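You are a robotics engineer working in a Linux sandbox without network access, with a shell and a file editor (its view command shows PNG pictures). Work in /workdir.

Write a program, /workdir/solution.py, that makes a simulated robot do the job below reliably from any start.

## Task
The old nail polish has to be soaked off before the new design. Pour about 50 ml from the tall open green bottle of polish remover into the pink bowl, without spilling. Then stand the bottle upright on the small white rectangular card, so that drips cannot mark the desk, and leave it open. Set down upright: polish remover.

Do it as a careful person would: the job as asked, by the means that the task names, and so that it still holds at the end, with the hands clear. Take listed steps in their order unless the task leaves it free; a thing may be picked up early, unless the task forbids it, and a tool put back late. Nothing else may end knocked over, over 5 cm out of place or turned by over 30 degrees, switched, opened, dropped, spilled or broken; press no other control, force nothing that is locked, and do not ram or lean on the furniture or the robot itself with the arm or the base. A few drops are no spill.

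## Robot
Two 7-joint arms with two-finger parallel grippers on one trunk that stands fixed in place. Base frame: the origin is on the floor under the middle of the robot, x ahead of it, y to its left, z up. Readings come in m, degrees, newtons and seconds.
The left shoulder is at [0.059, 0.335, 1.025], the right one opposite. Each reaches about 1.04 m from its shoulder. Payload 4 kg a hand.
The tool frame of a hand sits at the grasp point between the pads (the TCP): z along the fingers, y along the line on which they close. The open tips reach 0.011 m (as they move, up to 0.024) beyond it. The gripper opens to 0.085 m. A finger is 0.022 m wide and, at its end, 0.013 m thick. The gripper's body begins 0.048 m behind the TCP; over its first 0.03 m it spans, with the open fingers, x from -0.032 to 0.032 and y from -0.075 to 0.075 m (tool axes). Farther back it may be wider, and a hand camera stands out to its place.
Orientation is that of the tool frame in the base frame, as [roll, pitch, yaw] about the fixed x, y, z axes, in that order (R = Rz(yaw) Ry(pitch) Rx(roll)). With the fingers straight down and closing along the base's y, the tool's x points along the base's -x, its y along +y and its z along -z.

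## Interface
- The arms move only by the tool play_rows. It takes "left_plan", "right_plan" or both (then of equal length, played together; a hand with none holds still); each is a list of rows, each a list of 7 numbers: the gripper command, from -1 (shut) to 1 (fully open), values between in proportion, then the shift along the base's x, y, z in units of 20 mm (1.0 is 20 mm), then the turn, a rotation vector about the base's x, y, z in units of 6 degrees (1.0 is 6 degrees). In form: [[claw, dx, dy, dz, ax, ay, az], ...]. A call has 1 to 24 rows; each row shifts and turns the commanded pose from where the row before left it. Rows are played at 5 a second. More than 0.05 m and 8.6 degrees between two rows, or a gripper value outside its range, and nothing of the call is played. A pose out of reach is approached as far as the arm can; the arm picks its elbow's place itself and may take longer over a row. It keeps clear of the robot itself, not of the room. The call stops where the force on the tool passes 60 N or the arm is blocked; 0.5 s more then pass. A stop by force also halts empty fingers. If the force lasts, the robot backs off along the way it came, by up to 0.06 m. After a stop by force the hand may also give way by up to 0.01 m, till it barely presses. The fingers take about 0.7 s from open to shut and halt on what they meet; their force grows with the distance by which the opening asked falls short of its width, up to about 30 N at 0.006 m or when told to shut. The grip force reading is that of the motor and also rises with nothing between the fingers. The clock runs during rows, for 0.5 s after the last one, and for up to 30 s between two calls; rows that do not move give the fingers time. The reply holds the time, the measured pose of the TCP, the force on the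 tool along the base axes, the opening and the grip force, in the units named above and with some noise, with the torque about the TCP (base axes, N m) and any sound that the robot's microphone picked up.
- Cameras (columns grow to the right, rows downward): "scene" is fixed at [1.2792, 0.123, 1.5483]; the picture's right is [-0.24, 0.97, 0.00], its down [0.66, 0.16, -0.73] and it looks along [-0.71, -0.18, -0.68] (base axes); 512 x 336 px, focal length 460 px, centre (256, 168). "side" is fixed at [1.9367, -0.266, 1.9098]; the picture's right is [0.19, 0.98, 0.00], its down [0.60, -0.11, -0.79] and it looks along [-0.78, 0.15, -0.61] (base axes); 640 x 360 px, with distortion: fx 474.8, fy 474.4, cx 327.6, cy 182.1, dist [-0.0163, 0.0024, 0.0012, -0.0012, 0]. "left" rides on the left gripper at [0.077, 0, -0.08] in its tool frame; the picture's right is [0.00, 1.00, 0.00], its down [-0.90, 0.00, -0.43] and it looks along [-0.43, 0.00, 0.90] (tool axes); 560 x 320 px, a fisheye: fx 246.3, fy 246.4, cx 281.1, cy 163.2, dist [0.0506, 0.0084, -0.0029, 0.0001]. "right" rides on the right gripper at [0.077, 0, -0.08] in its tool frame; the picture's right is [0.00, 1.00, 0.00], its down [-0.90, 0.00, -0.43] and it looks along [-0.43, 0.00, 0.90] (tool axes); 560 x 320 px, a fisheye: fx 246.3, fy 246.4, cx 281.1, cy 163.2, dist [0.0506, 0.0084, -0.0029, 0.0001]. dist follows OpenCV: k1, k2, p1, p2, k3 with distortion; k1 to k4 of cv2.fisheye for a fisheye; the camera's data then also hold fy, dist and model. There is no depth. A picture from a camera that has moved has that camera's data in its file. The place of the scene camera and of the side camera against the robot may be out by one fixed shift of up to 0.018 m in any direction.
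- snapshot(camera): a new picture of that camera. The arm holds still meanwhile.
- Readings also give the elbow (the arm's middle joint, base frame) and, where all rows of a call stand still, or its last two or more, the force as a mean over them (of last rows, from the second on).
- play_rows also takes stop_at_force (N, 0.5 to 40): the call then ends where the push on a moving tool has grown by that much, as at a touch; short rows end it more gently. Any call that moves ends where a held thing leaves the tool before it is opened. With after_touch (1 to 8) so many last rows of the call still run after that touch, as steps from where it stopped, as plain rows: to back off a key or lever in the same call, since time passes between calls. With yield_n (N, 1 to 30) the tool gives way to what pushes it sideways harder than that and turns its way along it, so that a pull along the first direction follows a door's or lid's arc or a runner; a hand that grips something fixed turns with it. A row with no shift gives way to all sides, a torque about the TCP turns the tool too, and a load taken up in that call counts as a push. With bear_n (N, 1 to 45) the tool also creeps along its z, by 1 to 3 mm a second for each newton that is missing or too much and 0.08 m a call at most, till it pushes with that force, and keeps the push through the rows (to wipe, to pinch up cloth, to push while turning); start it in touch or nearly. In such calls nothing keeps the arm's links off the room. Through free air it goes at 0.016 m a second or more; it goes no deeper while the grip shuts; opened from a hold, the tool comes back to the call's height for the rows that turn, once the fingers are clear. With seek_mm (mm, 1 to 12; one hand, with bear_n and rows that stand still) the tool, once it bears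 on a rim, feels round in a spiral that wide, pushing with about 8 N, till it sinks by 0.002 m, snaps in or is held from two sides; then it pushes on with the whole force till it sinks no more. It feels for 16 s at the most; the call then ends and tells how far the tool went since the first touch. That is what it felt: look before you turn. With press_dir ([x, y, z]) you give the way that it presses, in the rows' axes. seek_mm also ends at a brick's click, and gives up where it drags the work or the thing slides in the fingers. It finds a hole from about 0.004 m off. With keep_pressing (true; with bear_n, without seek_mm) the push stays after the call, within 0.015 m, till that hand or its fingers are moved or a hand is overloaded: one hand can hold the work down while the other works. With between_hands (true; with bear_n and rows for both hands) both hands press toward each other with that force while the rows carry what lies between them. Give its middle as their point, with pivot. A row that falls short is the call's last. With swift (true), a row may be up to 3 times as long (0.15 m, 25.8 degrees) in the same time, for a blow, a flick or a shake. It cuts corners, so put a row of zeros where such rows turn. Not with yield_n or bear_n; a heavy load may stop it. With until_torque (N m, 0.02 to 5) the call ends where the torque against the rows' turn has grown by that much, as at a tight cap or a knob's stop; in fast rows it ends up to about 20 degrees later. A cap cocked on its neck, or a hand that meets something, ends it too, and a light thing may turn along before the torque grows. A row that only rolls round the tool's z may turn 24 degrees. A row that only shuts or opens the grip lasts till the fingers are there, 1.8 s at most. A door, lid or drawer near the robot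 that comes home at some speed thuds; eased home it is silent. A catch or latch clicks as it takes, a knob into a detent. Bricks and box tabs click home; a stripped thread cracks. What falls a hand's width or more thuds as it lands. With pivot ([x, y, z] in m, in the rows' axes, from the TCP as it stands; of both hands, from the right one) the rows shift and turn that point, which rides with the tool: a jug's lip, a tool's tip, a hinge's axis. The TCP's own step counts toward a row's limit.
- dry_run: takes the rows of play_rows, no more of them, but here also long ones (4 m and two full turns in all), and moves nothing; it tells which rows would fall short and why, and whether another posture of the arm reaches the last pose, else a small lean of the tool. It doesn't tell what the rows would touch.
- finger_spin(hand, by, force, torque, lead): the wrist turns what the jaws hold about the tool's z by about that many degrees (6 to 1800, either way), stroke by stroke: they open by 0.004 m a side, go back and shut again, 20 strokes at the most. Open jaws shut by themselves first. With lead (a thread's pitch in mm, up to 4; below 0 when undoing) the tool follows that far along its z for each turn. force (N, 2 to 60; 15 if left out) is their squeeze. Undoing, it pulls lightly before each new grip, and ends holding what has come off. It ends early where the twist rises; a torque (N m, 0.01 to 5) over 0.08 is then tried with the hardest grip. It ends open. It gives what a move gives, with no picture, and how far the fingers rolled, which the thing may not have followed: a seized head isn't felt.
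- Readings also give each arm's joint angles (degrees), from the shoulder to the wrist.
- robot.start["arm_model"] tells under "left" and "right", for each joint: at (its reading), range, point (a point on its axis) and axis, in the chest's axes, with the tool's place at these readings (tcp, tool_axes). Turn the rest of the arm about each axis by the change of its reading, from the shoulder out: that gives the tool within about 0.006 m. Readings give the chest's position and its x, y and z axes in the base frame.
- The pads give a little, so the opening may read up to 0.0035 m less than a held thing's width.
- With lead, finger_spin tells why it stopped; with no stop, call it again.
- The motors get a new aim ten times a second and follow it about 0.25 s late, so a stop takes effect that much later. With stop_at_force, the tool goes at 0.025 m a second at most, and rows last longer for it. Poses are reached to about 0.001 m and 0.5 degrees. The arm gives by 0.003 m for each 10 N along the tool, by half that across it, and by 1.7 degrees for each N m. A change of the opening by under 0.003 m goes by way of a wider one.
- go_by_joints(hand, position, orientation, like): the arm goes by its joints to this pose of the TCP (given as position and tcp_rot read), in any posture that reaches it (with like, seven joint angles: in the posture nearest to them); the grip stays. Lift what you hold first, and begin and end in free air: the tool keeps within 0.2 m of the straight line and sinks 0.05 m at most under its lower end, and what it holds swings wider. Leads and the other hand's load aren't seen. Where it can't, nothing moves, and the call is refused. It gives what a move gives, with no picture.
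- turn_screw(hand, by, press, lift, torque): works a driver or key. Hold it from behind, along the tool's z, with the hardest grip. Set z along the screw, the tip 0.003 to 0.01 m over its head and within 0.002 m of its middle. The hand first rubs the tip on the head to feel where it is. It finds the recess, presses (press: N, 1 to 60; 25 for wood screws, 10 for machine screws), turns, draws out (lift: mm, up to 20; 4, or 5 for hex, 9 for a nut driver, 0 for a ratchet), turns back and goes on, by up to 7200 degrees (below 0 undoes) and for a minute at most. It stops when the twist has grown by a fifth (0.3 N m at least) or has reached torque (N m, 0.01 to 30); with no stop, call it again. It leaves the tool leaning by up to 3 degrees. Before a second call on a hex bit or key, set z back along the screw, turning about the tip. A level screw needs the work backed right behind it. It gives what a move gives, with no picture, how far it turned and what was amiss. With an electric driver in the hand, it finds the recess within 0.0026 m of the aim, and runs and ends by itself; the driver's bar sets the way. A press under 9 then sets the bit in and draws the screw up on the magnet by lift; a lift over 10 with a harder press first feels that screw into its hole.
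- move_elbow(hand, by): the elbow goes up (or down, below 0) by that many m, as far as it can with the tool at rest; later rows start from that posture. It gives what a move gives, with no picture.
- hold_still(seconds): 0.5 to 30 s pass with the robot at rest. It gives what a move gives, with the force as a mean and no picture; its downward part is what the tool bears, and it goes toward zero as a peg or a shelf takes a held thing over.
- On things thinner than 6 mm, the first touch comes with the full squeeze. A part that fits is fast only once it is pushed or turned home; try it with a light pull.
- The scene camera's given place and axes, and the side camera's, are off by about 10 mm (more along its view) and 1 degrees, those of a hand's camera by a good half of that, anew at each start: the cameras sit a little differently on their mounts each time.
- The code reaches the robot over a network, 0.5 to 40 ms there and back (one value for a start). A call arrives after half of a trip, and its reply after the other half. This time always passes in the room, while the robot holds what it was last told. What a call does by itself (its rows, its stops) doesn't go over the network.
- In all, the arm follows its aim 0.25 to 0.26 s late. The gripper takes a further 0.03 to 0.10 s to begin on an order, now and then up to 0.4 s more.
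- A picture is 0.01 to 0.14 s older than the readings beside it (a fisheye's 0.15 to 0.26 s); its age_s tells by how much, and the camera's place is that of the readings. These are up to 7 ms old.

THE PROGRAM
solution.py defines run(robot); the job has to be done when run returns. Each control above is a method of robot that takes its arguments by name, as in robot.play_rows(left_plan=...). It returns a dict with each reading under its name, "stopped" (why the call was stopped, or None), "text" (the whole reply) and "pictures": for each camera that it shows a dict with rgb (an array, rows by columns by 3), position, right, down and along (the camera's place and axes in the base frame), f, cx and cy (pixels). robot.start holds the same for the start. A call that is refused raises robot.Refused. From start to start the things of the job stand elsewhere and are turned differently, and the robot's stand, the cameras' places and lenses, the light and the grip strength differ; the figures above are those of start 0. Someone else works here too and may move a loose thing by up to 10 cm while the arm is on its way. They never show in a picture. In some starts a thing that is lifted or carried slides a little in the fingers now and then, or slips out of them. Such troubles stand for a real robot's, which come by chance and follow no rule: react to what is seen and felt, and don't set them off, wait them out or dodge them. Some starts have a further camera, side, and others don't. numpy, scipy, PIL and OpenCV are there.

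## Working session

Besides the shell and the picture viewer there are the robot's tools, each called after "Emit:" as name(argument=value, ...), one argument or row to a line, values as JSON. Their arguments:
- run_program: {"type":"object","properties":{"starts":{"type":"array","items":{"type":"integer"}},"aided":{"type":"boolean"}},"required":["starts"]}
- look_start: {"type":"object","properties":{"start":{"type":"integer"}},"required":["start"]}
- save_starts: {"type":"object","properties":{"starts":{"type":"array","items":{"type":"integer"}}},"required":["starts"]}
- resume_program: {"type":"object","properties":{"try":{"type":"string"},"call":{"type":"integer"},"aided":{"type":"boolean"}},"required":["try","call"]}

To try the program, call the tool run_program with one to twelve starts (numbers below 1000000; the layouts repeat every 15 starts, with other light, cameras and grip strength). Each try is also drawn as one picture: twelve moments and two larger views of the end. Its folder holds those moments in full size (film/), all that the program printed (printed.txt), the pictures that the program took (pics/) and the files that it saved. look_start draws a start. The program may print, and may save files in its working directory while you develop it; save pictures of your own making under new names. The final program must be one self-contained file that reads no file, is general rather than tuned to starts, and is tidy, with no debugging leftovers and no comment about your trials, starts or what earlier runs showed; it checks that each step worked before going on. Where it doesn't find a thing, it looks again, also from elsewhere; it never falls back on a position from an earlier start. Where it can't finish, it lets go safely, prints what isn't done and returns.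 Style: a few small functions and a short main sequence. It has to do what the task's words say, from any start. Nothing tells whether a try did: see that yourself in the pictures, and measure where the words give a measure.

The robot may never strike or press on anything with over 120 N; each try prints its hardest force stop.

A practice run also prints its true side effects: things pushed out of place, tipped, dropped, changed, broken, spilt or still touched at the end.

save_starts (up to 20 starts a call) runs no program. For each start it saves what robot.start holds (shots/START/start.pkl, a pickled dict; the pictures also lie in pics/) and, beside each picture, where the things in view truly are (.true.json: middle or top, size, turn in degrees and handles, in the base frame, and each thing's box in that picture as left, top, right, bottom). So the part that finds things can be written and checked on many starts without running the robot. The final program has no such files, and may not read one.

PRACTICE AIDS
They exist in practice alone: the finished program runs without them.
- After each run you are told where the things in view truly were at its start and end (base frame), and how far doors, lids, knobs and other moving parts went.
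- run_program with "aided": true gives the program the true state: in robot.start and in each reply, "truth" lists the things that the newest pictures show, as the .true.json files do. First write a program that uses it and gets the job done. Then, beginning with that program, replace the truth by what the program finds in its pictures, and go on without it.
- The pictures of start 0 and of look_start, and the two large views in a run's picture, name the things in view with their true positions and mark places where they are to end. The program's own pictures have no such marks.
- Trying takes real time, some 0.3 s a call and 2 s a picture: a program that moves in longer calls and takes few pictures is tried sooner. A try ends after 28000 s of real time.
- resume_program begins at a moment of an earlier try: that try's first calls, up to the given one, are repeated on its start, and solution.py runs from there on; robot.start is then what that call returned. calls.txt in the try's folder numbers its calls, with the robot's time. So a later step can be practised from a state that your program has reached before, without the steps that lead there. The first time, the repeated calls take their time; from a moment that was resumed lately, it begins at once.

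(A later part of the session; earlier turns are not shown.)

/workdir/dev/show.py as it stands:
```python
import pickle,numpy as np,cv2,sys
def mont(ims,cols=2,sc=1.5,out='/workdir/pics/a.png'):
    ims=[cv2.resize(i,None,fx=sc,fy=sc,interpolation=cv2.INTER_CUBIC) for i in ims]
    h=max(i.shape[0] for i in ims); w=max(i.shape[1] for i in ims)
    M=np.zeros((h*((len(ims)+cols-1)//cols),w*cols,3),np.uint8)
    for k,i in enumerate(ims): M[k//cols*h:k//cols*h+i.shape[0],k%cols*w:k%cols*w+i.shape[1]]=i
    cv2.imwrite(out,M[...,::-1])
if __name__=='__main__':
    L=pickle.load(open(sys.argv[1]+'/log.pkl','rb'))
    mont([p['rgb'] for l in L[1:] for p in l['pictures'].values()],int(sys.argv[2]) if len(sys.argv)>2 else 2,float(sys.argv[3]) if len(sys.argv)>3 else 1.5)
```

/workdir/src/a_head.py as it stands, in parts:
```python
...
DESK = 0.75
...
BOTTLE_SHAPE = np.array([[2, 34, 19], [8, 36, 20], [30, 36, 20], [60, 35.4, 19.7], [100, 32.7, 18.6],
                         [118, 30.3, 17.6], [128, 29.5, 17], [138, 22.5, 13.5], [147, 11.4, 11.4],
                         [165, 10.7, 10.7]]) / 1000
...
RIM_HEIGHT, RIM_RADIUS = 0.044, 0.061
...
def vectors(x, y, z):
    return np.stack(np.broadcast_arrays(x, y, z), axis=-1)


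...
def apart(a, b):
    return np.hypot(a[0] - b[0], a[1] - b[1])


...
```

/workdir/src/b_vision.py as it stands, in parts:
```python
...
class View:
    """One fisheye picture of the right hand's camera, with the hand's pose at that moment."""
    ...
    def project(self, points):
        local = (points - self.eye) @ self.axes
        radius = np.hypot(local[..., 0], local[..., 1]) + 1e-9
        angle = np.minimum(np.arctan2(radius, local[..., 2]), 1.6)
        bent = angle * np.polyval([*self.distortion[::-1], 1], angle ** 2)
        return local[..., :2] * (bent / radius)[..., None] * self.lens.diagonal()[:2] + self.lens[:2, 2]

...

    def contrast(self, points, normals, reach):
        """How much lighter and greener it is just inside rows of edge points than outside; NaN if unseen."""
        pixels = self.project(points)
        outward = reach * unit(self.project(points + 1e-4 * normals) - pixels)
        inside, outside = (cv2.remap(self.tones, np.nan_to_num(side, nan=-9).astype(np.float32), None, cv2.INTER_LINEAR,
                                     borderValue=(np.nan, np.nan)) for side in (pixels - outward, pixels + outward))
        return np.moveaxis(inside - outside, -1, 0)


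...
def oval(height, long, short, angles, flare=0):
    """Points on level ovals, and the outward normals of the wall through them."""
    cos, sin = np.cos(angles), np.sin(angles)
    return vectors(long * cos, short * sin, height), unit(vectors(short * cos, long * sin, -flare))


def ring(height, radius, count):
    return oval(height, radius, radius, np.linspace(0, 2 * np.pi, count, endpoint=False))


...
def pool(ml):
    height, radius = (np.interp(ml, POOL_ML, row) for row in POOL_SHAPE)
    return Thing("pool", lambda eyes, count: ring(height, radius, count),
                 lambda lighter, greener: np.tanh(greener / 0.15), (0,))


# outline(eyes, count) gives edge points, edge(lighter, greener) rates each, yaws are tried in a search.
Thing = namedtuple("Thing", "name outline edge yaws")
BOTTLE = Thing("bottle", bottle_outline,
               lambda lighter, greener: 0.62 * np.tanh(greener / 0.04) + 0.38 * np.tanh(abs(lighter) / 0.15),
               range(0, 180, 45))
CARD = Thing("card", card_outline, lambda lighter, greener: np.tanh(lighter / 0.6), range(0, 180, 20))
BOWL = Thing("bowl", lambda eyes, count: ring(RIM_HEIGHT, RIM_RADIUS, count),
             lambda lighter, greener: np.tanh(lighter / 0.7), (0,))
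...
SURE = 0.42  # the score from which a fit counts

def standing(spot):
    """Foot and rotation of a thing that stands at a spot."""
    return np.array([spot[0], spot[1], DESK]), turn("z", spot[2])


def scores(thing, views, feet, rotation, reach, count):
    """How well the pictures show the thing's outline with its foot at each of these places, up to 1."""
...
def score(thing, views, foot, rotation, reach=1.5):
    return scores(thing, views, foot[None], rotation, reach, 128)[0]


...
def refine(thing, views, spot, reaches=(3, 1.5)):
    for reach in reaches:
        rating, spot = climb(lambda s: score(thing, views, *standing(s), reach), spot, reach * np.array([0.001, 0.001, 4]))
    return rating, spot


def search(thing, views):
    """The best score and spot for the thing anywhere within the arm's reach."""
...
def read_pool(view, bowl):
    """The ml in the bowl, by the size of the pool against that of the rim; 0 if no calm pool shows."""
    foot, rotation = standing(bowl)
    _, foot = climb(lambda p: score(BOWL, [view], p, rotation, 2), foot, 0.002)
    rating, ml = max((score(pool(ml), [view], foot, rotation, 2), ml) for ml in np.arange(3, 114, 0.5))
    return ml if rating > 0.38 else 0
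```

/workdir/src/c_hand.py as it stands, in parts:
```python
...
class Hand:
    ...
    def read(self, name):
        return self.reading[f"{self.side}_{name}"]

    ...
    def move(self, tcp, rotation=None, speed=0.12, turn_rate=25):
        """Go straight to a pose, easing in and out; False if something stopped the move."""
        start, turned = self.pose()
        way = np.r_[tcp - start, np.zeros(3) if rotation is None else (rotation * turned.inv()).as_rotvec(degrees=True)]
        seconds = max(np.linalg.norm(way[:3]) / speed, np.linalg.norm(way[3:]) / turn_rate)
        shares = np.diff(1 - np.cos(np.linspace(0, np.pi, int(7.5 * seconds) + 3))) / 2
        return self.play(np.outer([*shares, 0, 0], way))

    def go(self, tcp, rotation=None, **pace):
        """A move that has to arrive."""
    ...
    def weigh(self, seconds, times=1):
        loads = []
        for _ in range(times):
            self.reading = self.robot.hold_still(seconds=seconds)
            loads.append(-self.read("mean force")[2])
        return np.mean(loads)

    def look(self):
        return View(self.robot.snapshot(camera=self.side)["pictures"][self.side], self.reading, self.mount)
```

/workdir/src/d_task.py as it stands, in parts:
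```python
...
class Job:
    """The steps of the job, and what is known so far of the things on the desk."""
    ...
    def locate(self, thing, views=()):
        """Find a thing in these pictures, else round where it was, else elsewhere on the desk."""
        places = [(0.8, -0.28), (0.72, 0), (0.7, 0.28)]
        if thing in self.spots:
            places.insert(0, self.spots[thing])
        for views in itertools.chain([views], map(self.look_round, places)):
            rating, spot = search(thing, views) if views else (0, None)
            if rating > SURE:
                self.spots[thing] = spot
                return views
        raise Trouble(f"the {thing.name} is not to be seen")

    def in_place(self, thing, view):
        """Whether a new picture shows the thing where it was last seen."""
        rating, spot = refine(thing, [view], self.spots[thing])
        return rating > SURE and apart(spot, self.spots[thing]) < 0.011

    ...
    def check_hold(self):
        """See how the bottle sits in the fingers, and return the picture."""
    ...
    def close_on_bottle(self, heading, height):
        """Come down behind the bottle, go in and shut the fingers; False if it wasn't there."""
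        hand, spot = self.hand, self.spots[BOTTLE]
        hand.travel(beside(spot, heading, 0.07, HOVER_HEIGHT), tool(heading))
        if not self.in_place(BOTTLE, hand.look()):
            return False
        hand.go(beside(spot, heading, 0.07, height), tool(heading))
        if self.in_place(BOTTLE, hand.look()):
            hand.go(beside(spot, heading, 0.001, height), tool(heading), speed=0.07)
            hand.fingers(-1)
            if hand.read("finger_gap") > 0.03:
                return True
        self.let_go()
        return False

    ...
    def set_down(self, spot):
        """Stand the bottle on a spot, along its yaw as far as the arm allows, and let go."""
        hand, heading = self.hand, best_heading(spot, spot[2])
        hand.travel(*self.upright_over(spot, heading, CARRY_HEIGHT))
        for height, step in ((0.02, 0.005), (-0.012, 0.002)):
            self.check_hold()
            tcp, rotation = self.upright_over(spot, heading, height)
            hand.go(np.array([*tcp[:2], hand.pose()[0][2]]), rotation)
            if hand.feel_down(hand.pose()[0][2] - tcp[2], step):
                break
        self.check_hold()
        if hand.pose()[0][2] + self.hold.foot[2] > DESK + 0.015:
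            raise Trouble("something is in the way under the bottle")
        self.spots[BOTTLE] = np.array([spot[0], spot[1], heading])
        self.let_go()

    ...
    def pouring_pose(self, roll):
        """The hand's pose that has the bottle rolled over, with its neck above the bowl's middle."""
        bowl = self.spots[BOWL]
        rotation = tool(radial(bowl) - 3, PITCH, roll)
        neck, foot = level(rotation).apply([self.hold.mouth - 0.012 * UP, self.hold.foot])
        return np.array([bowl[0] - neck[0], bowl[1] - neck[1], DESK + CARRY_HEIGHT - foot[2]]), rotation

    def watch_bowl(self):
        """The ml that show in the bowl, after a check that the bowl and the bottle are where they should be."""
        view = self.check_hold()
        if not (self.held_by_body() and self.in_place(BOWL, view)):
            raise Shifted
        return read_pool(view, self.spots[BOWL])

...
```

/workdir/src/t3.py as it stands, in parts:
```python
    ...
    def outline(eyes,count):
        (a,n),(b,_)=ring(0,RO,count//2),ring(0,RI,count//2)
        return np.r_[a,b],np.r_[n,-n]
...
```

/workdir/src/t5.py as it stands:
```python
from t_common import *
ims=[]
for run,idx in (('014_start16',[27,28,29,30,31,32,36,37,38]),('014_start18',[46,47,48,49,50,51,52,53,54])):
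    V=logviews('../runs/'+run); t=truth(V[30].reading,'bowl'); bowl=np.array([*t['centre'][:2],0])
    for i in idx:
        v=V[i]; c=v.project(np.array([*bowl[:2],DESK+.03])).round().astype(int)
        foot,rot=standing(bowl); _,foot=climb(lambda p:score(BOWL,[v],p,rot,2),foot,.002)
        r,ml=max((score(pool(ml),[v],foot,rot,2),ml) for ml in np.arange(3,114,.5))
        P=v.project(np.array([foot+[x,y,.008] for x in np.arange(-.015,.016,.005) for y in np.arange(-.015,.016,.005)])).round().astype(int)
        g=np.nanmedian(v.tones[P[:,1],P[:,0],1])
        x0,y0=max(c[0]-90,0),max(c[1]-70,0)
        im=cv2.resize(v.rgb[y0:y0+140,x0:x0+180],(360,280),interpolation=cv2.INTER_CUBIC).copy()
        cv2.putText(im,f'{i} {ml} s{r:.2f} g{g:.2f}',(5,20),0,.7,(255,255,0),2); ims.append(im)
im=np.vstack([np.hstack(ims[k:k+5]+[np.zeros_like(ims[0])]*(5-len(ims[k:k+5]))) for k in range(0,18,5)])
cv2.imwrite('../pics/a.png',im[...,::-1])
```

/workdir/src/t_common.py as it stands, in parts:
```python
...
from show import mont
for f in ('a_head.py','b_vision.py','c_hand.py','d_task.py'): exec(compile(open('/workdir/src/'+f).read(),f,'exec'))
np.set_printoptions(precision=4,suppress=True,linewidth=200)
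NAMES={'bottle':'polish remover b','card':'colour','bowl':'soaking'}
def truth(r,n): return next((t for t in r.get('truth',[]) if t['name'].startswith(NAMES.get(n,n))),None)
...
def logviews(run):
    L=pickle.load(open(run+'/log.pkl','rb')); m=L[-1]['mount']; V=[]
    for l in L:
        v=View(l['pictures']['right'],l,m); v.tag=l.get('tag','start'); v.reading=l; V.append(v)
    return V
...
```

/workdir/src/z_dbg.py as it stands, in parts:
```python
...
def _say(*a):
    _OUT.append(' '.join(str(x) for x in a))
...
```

View /workdir/pics/a.png

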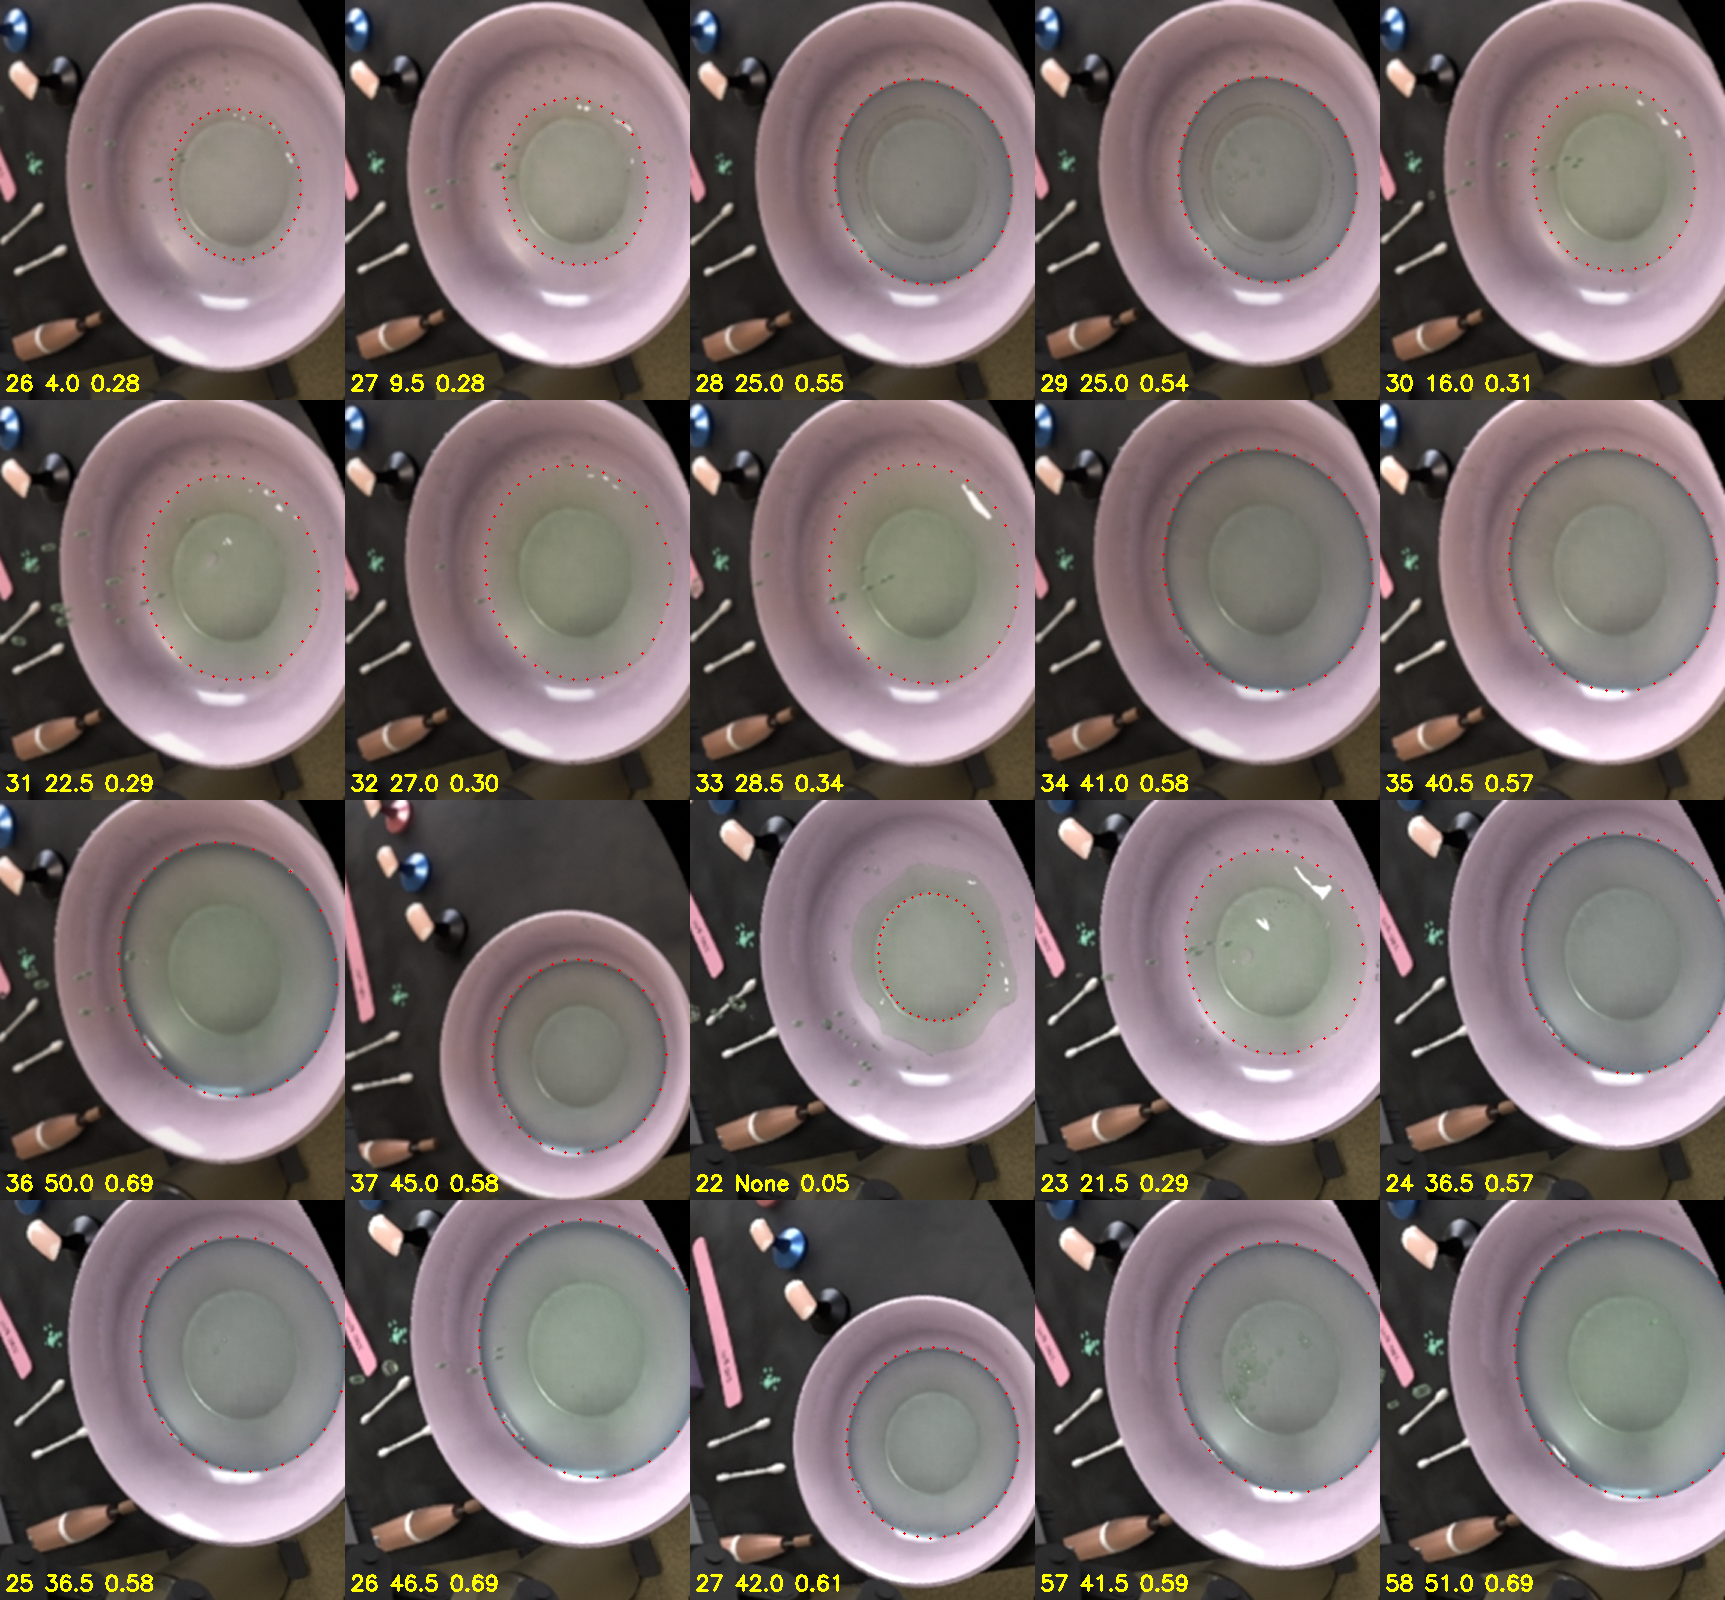

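```bash
cd /workdir/src; sed -i 's/g=np.nanmedian(v.tones\[P\[:,1\],P\[:,0\],1\])/g=np.nanmedian(v.tones[P[:,1].clip(0,319),P[:,0].clip(0,559),1])/; s/x0,y0=max(c\[0\]-90,0),max(c\[1\]-70,0)/x0,y0=np.clip(c[0]-110,0,340),np.clip(c[1]-100,0,120)/; s/v.rgb\[y0:y0+140,x0:x0+180\],(360,280)/v.rgb[y0:y0+200,x0:x0+220],(264,240)/' t5.py; python t5.py
```

```text
(no output)
```

View /workdir/pics/a.png

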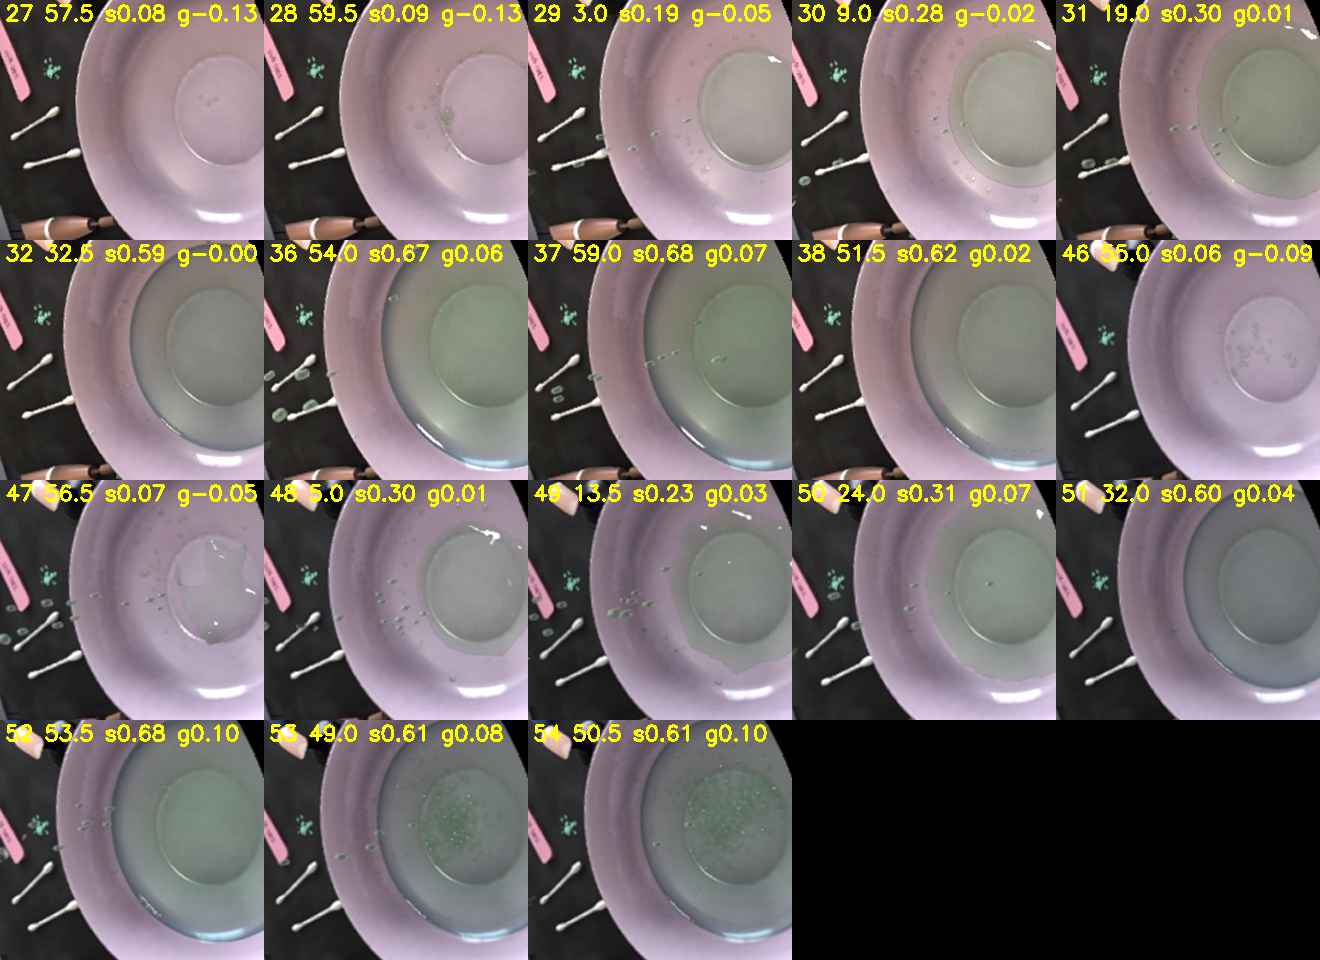

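```bash
cd /workdir/src; cat > t6.py <<'E'
from t_common import *
import itertools as it
def hide(v,spot):
    foot,rot=standing(spot)
    P=np.concatenate([oval(h,l+.002,s+.002,np.linspace(0,2*np.pi,16))[0] for h,l,s in BOTTLE_SHAPE])
    m=cv2.fillConvexPoly(np.zeros(v.clear.shape,np.uint8),cv2.convexHull(v.project(foot+rot.apply(P)).astype(np.int32)),1)
    v.tones[m>0]=np.nan
def fits(thing,views,n=8):
    feet = vectors(*np.meshgrid(np.arange(0.53, 1.07, 0.01), np.arange(-0.5, 0.5, 0.01)), DESK)
    heat = np.array([scores(thing, views, feet.reshape(-1, 3), standing((0, 0, yaw))[1], 6, 32) for yaw in thing.yaws])
    best = heat.max(axis=0).reshape(feet.shape[:2])
    peaks = sorted(np.flatnonzero(best == maximum_filter(best, 3)), key=lambda k: -best.flat[k])[:n]
    guesses = [np.array([*feet.reshape(-1, 3)[k, :2], thing.yaws[heat[:, k].argmax()]]) for k in peaks]
    return [refine(thing, views, guess, (6, 3, 1.5)) for guess in guesses]
if __name__=='__main__':
  for run in sys.argv[1:]:
    V=logviews(run); T={}
    sets=[]
    for tag,g in it.groupby(enumerate(V),key=lambda iv:iv[1].tag):
        g=list(g)
        for i,v in g:
            for k in NAMES:
                t=truth(v.reading,k)
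                if t: T[k]=t
        if 'survey' in tag: sets.append((g,dict(T)))
        elif 'look_roun' in tag: sets+= [(g[k:k+3],dict(T)) for k in range(0,len(g),3)]
    for g,T in sets:
        vs=[v for _,v in g]; out=[run[-10:],g[0][0]]
        for th in (BOTTLE,CARD,BOWL):
            if th is CARD and T['bottle']['centre'][2]<.84:
                for v in vs: hide(v,[*T['bottle']['centre'][:2],T['bottle']['yaw']])
            F=fits(th,vs,6); c=T[th.name]['centre']
            tr=[(k,r,s) for k,(r,s) in enumerate(F) if apart(s,c)<.015]; fa=max([(r,tuple(s[:2].round(2))) for r,s in F if apart(s,c)>=.015])
            out.append(f"| {th.name} "+(f"#{tr[0][0]} {max(r for _,r,_ in tr):.2f}" if tr else '-- ----')+f" false {fa[0]:.2f} d{apart(fa[1],c):.2f}")
        print(*out,flush=True)
E
(python t6.py ../runs/014_start16 ../runs/013_start20 ../runs/013_start21 ../runs/013_start23 > /tmp/a.txt &  python t6.py ../runs/014_start18 ../runs/013_start26 ../runs/012_start15 ../runs/012_start17 > /tmp/b.txt; wait); cat /tmp/a.txt /tmp/b.txt
```

```text
14_start16 1 | bottle #0 0.76 false 0.37 d0.06 | card #0 0.84 false 0.37 d0.37 | bowl #0 0.69 false 0.22 d0.46
14_start16 9 | bottle #0 0.72 false 0.36 d0.05 | card #0 0.74 false 0.41 d0.76 | bowl #0 0.71 false 0.31 d0.24
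14_start16 46 | bottle #0 0.72 false 0.47 d0.83 | card #0 0.81 false 0.49 d0.37 | bowl #0 0.53 false 0.33 d0.22
14_start16 56 | bottle -- ---- false 0.35 d0.16 | card #0 0.83 false 0.31 d0.24 | bowl #0 0.73 false 0.20 d0.46
14_start16 62 | bottle #0 0.72 false 0.43 d0.79 | card #0 0.80 false 0.48 d0.37 | bowl #0 0.53 false 0.33 d0.23
14_start16 75 | bottle #3 0.36 false 0.39 d0.06 | card #0 0.78 false 0.35 d0.12 | bowl #0 0.73 false 0.19 d0.62
14_start16 78 | bottle -- ---- false 0.43 d0.59 | card #0 0.85 false 0.44 d0.57 | bowl #0 0.52 false 0.34 d0.22
13_start20 1 | bottle #0 0.74 false 0.32 d0.08 | card #0 0.84 false 0.34 d0.33 | bowl #0 0.75 false 0.28 d0.22
13_start21 1 | bottle #0 0.75 false 0.37 d0.67 | card #0 0.84 false 0.51 d0.35 | bowl #0 0.75 false 0.23 d0.23
13_start21 7 | bottle #0 0.72 false 0.40 d0.60 | card #0 0.78 false 0.48 d0.35 | bowl #0 0.56 false 0.35 d0.26
13_start21 14 | bottle #0 0.72 false 0.41 d0.56 | card #0 0.78 false 0.48 d0.76 | bowl #0 0.57 false 0.34 d0.26
13_start23 1 | bottle #0 0.65 false 0.34 d0.81 | card #0 0.82 false 0.33 d0.79 | bowl #0 0.74 false 0.27 d0.25
14_start18 1 | bottle #0 0.70 false 0.33 d0.14 | card #0 0.82 false 0.43 d0.82 | bowl #0 0.68 false 0.28 d0.24
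14_start18 7 | bottle #0 0.65 false 0.39 d0.68 | card #0 0.75 false 0.47 d0.83 | bowl #0 0.68 false 0.31 d0.24
14_start18 12 | bottle #0 0.64 false 0.38 d0.71 | card #0 0.76 false 0.46 d0.83 | bowl #0 0.68 false 0.32 d0.24
14_start18 19 | bottle #0 0.66 false 0.37 d0.69 | card #0 0.78 false 0.46 d0.35 | bowl #0 0.68 false 0.32 d0.24
14_start18 24 | bottle #0 0.63 false 0.38 d0.70 | card #0 0.76 false 0.51 d0.35 | bowl #0 0.68 false 0.31 d0.24
14_start18 29 | bottle #0 0.62 false 0.37 d0.69 | card #0 0.76 false 0.45 d0.83 | bowl #0 0.67 false 0.31 d0.24
14_start18 63 | bottle #0 0.69 false 0.44 d0.81 | card #0 0.81 false 0.48 d0.33 | bowl #0 0.51 false 0.34 d0.23
13_start26 1 | bottle #0 0.70 false 0.37 d0.59 | card #0 0.80 false 0.44 d0.84 | bowl #0 0.74 false 0.26 d0.28
12_start15 1 | bottle #0 0.68 false 0.37 d0.61 | card #0 0.76 false 0.36 d0.39 | bowl #0 0.71 false 0.29 d0.24
12_start17 1 | bottle #0 0.74 false 0.38 d0.03 | card #0 0.63 false 0.40 d0.41 | bowl #0 0.70 false 0.27 d0.25
```

```bash
cd /workdir/src; python - <<'E'
import re
p='b_vision.py'; s=open(p).read()
s=s.replace('''    def contrast(self, points, normals, reach):''','''    def hide_bottle(self, spot):
        """Leave out the part of the picture that the bottle covers, standing at a spot."""
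        foot, rotation = standing(spot)
        wall = oval(*(BOTTLE_SHAPE + [0, 0.002, 0.002]).T[..., None], np.linspace(0, 2 * np.pi, 17))[0]
        hull = cv2.convexHull(self.project(foot + rotation.apply(wall.reshape(-1, 3))).astype(np.int32))
        self.tones[cv2.fillConvexPoly(np.zeros_like(self.clear), hull, 1) > 0] = np.nan

    def contrast(self, points, normals, reach):''')
s=s.replace('''                 lambda lighter, greener: np.tanh(greener / 0.15), (0,))''','''                 lambda lighter, greener: np.tanh(greener / 0.15))''')
a=s.index('# outline(eyes, count) gives'); b=s.index('def standing')
s=s[:a]+'''# outline(eyes, count) gives edge points and edge(lighter, greener) rates each of them.
# A search of the whole desk tries these yaws, and needs the score sure to rule out look-alikes.
Thing = namedtuple("Thing", "name outline edge yaws sure", defaults=((0,), 0.45))
BOTTLE = Thing("bottle", bottle_outline,
               lambda lighter, greener: 0.62 * np.tanh(greener / 0.04) + 0.38 * np.tanh(abs(lighter) / 0.15),
               range(0, 180, 45), 0.53)
CARD = Thing("card", card_outline, lambda lighter, greener: np.tanh(lighter / 0.6), range(0, 180, 20), 0.6)
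BOWL = Thing("bowl", lambda eyes, count: ring(RIM_HEIGHT, RIM_RADIUS, count),
             lambda lighter, greener: np.tanh(lighter / 0.7))
LIP = Thing("lip", lip_outline, lambda lighter, greener: np.tanh(lighter / 0.15))
FITS = 0.4  # the score from which an outline counts where it is expected


'''+s[b:]
s=s.replace('''    """The ml in the bowl, by the size of the pool against that of the rim; 0 if no calm pool shows."""''','''    """The score of the pool's edge, and the ml in the bowl by the size of the pool against that of the rim."""''')
s=s.replace('''    rating, ml = max((score(pool(ml), [view], foot, rotation, 2), ml) for ml in np.arange(3, 114, 0.5))
    return ml if rating > 0.38 else 0''','''    return max((score(pool(ml), [view], foot, rotation, 2), ml) for ml in np.arange(3, 114, 0.5))''')
open(p,'w').write(s)
p='d_task.py'; s=open(p).read()
s=s.replace('''            rating, spot = search(thing, views) if views else (0, None)
            if rating > SURE:''','''            if thing is not BOTTLE and not self.hold:
                for view in views:
                    view.hide_bottle(self.spots[BOTTLE])
            rating, spot = search(thing, views) if views else (0, None)
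            if rating > thing.sure:''')
s=s.replace('''    def in_place(self, thing, view):''','''    def in_place(self, thing, view, within=0.011):''')
s=s.replace('''return rating > SURE and apart(spot, self.spots[thing]) < 0.011''','''return rating > FITS and apart(spot, self.spots[thing]) < within''')
s=s.replace('''        if self.in_place(BOTTLE, hand.look()):
            hand.go(''','''        if self.in_place(BOTTLE, hand.look(), within=0.018):
            hand.go(''')
s=s.replace('if rating > SURE:','if rating > FITS:')
s=s.replace('DESK + 0.015:','DESK + 0.007:')
open(p,'w').write(s)
E
grep -n SURE *.py | grep -v '^t'
cp z_dbg.py z_dbg_base.py
cat > y_exp.py <<'E'


def _dose(self):
    hand=self.hand
    for roll in (50, 84):
        hand.go(*self.pouring_pose(roll)); self.watch_bowl()
    self.full_weight = hand.weigh(20)
    roll=88; gain=0
    while self.poured<47:
        roll += 2 if self.poured==0 else (1 if gain<4 else 0.4)
        on=float(np.clip((50-self.poured)/7,.5,4))
        hand.move(*self.pouring_pose(roll),turn_rate=12)
        hand.weigh(on)
        hand.move(*self.pouring_pose(roll-5),turn_rate=12); t0=hand.reading['time']
        out=[]
        for k in range(5):
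            hand.weigh(1.5 if k<3 else 4)
            v=View(self.robot.snapshot(camera='right')['pictures']['right'],hand.reading,hand.mount) if k else hand.look()
            r,ml=_read_pool(v,self.spots[BOWL]); out.append(f"{hand.reading['time']-t0:.1f}s:{ml}/{r:.2f}")
            if r<.14 or (k>=2 and r>.45): break
        new=ml if r>.14 else 0; gain=new-self.poured; self.poured=new
        _say('PULSE',roll,round(on,1),*out)
        self.check_hold()
        if roll>110: break
    _say('W',(self.full_weight-hand.weigh(20))/.0088)
Job.dose=_dose
_read_pool=read_pool
E
cat a_head.py b_vision.py c_hand.py d_task.py y_exp.py z_dbg.py > ../solution.py
```

```text
(no output)
```

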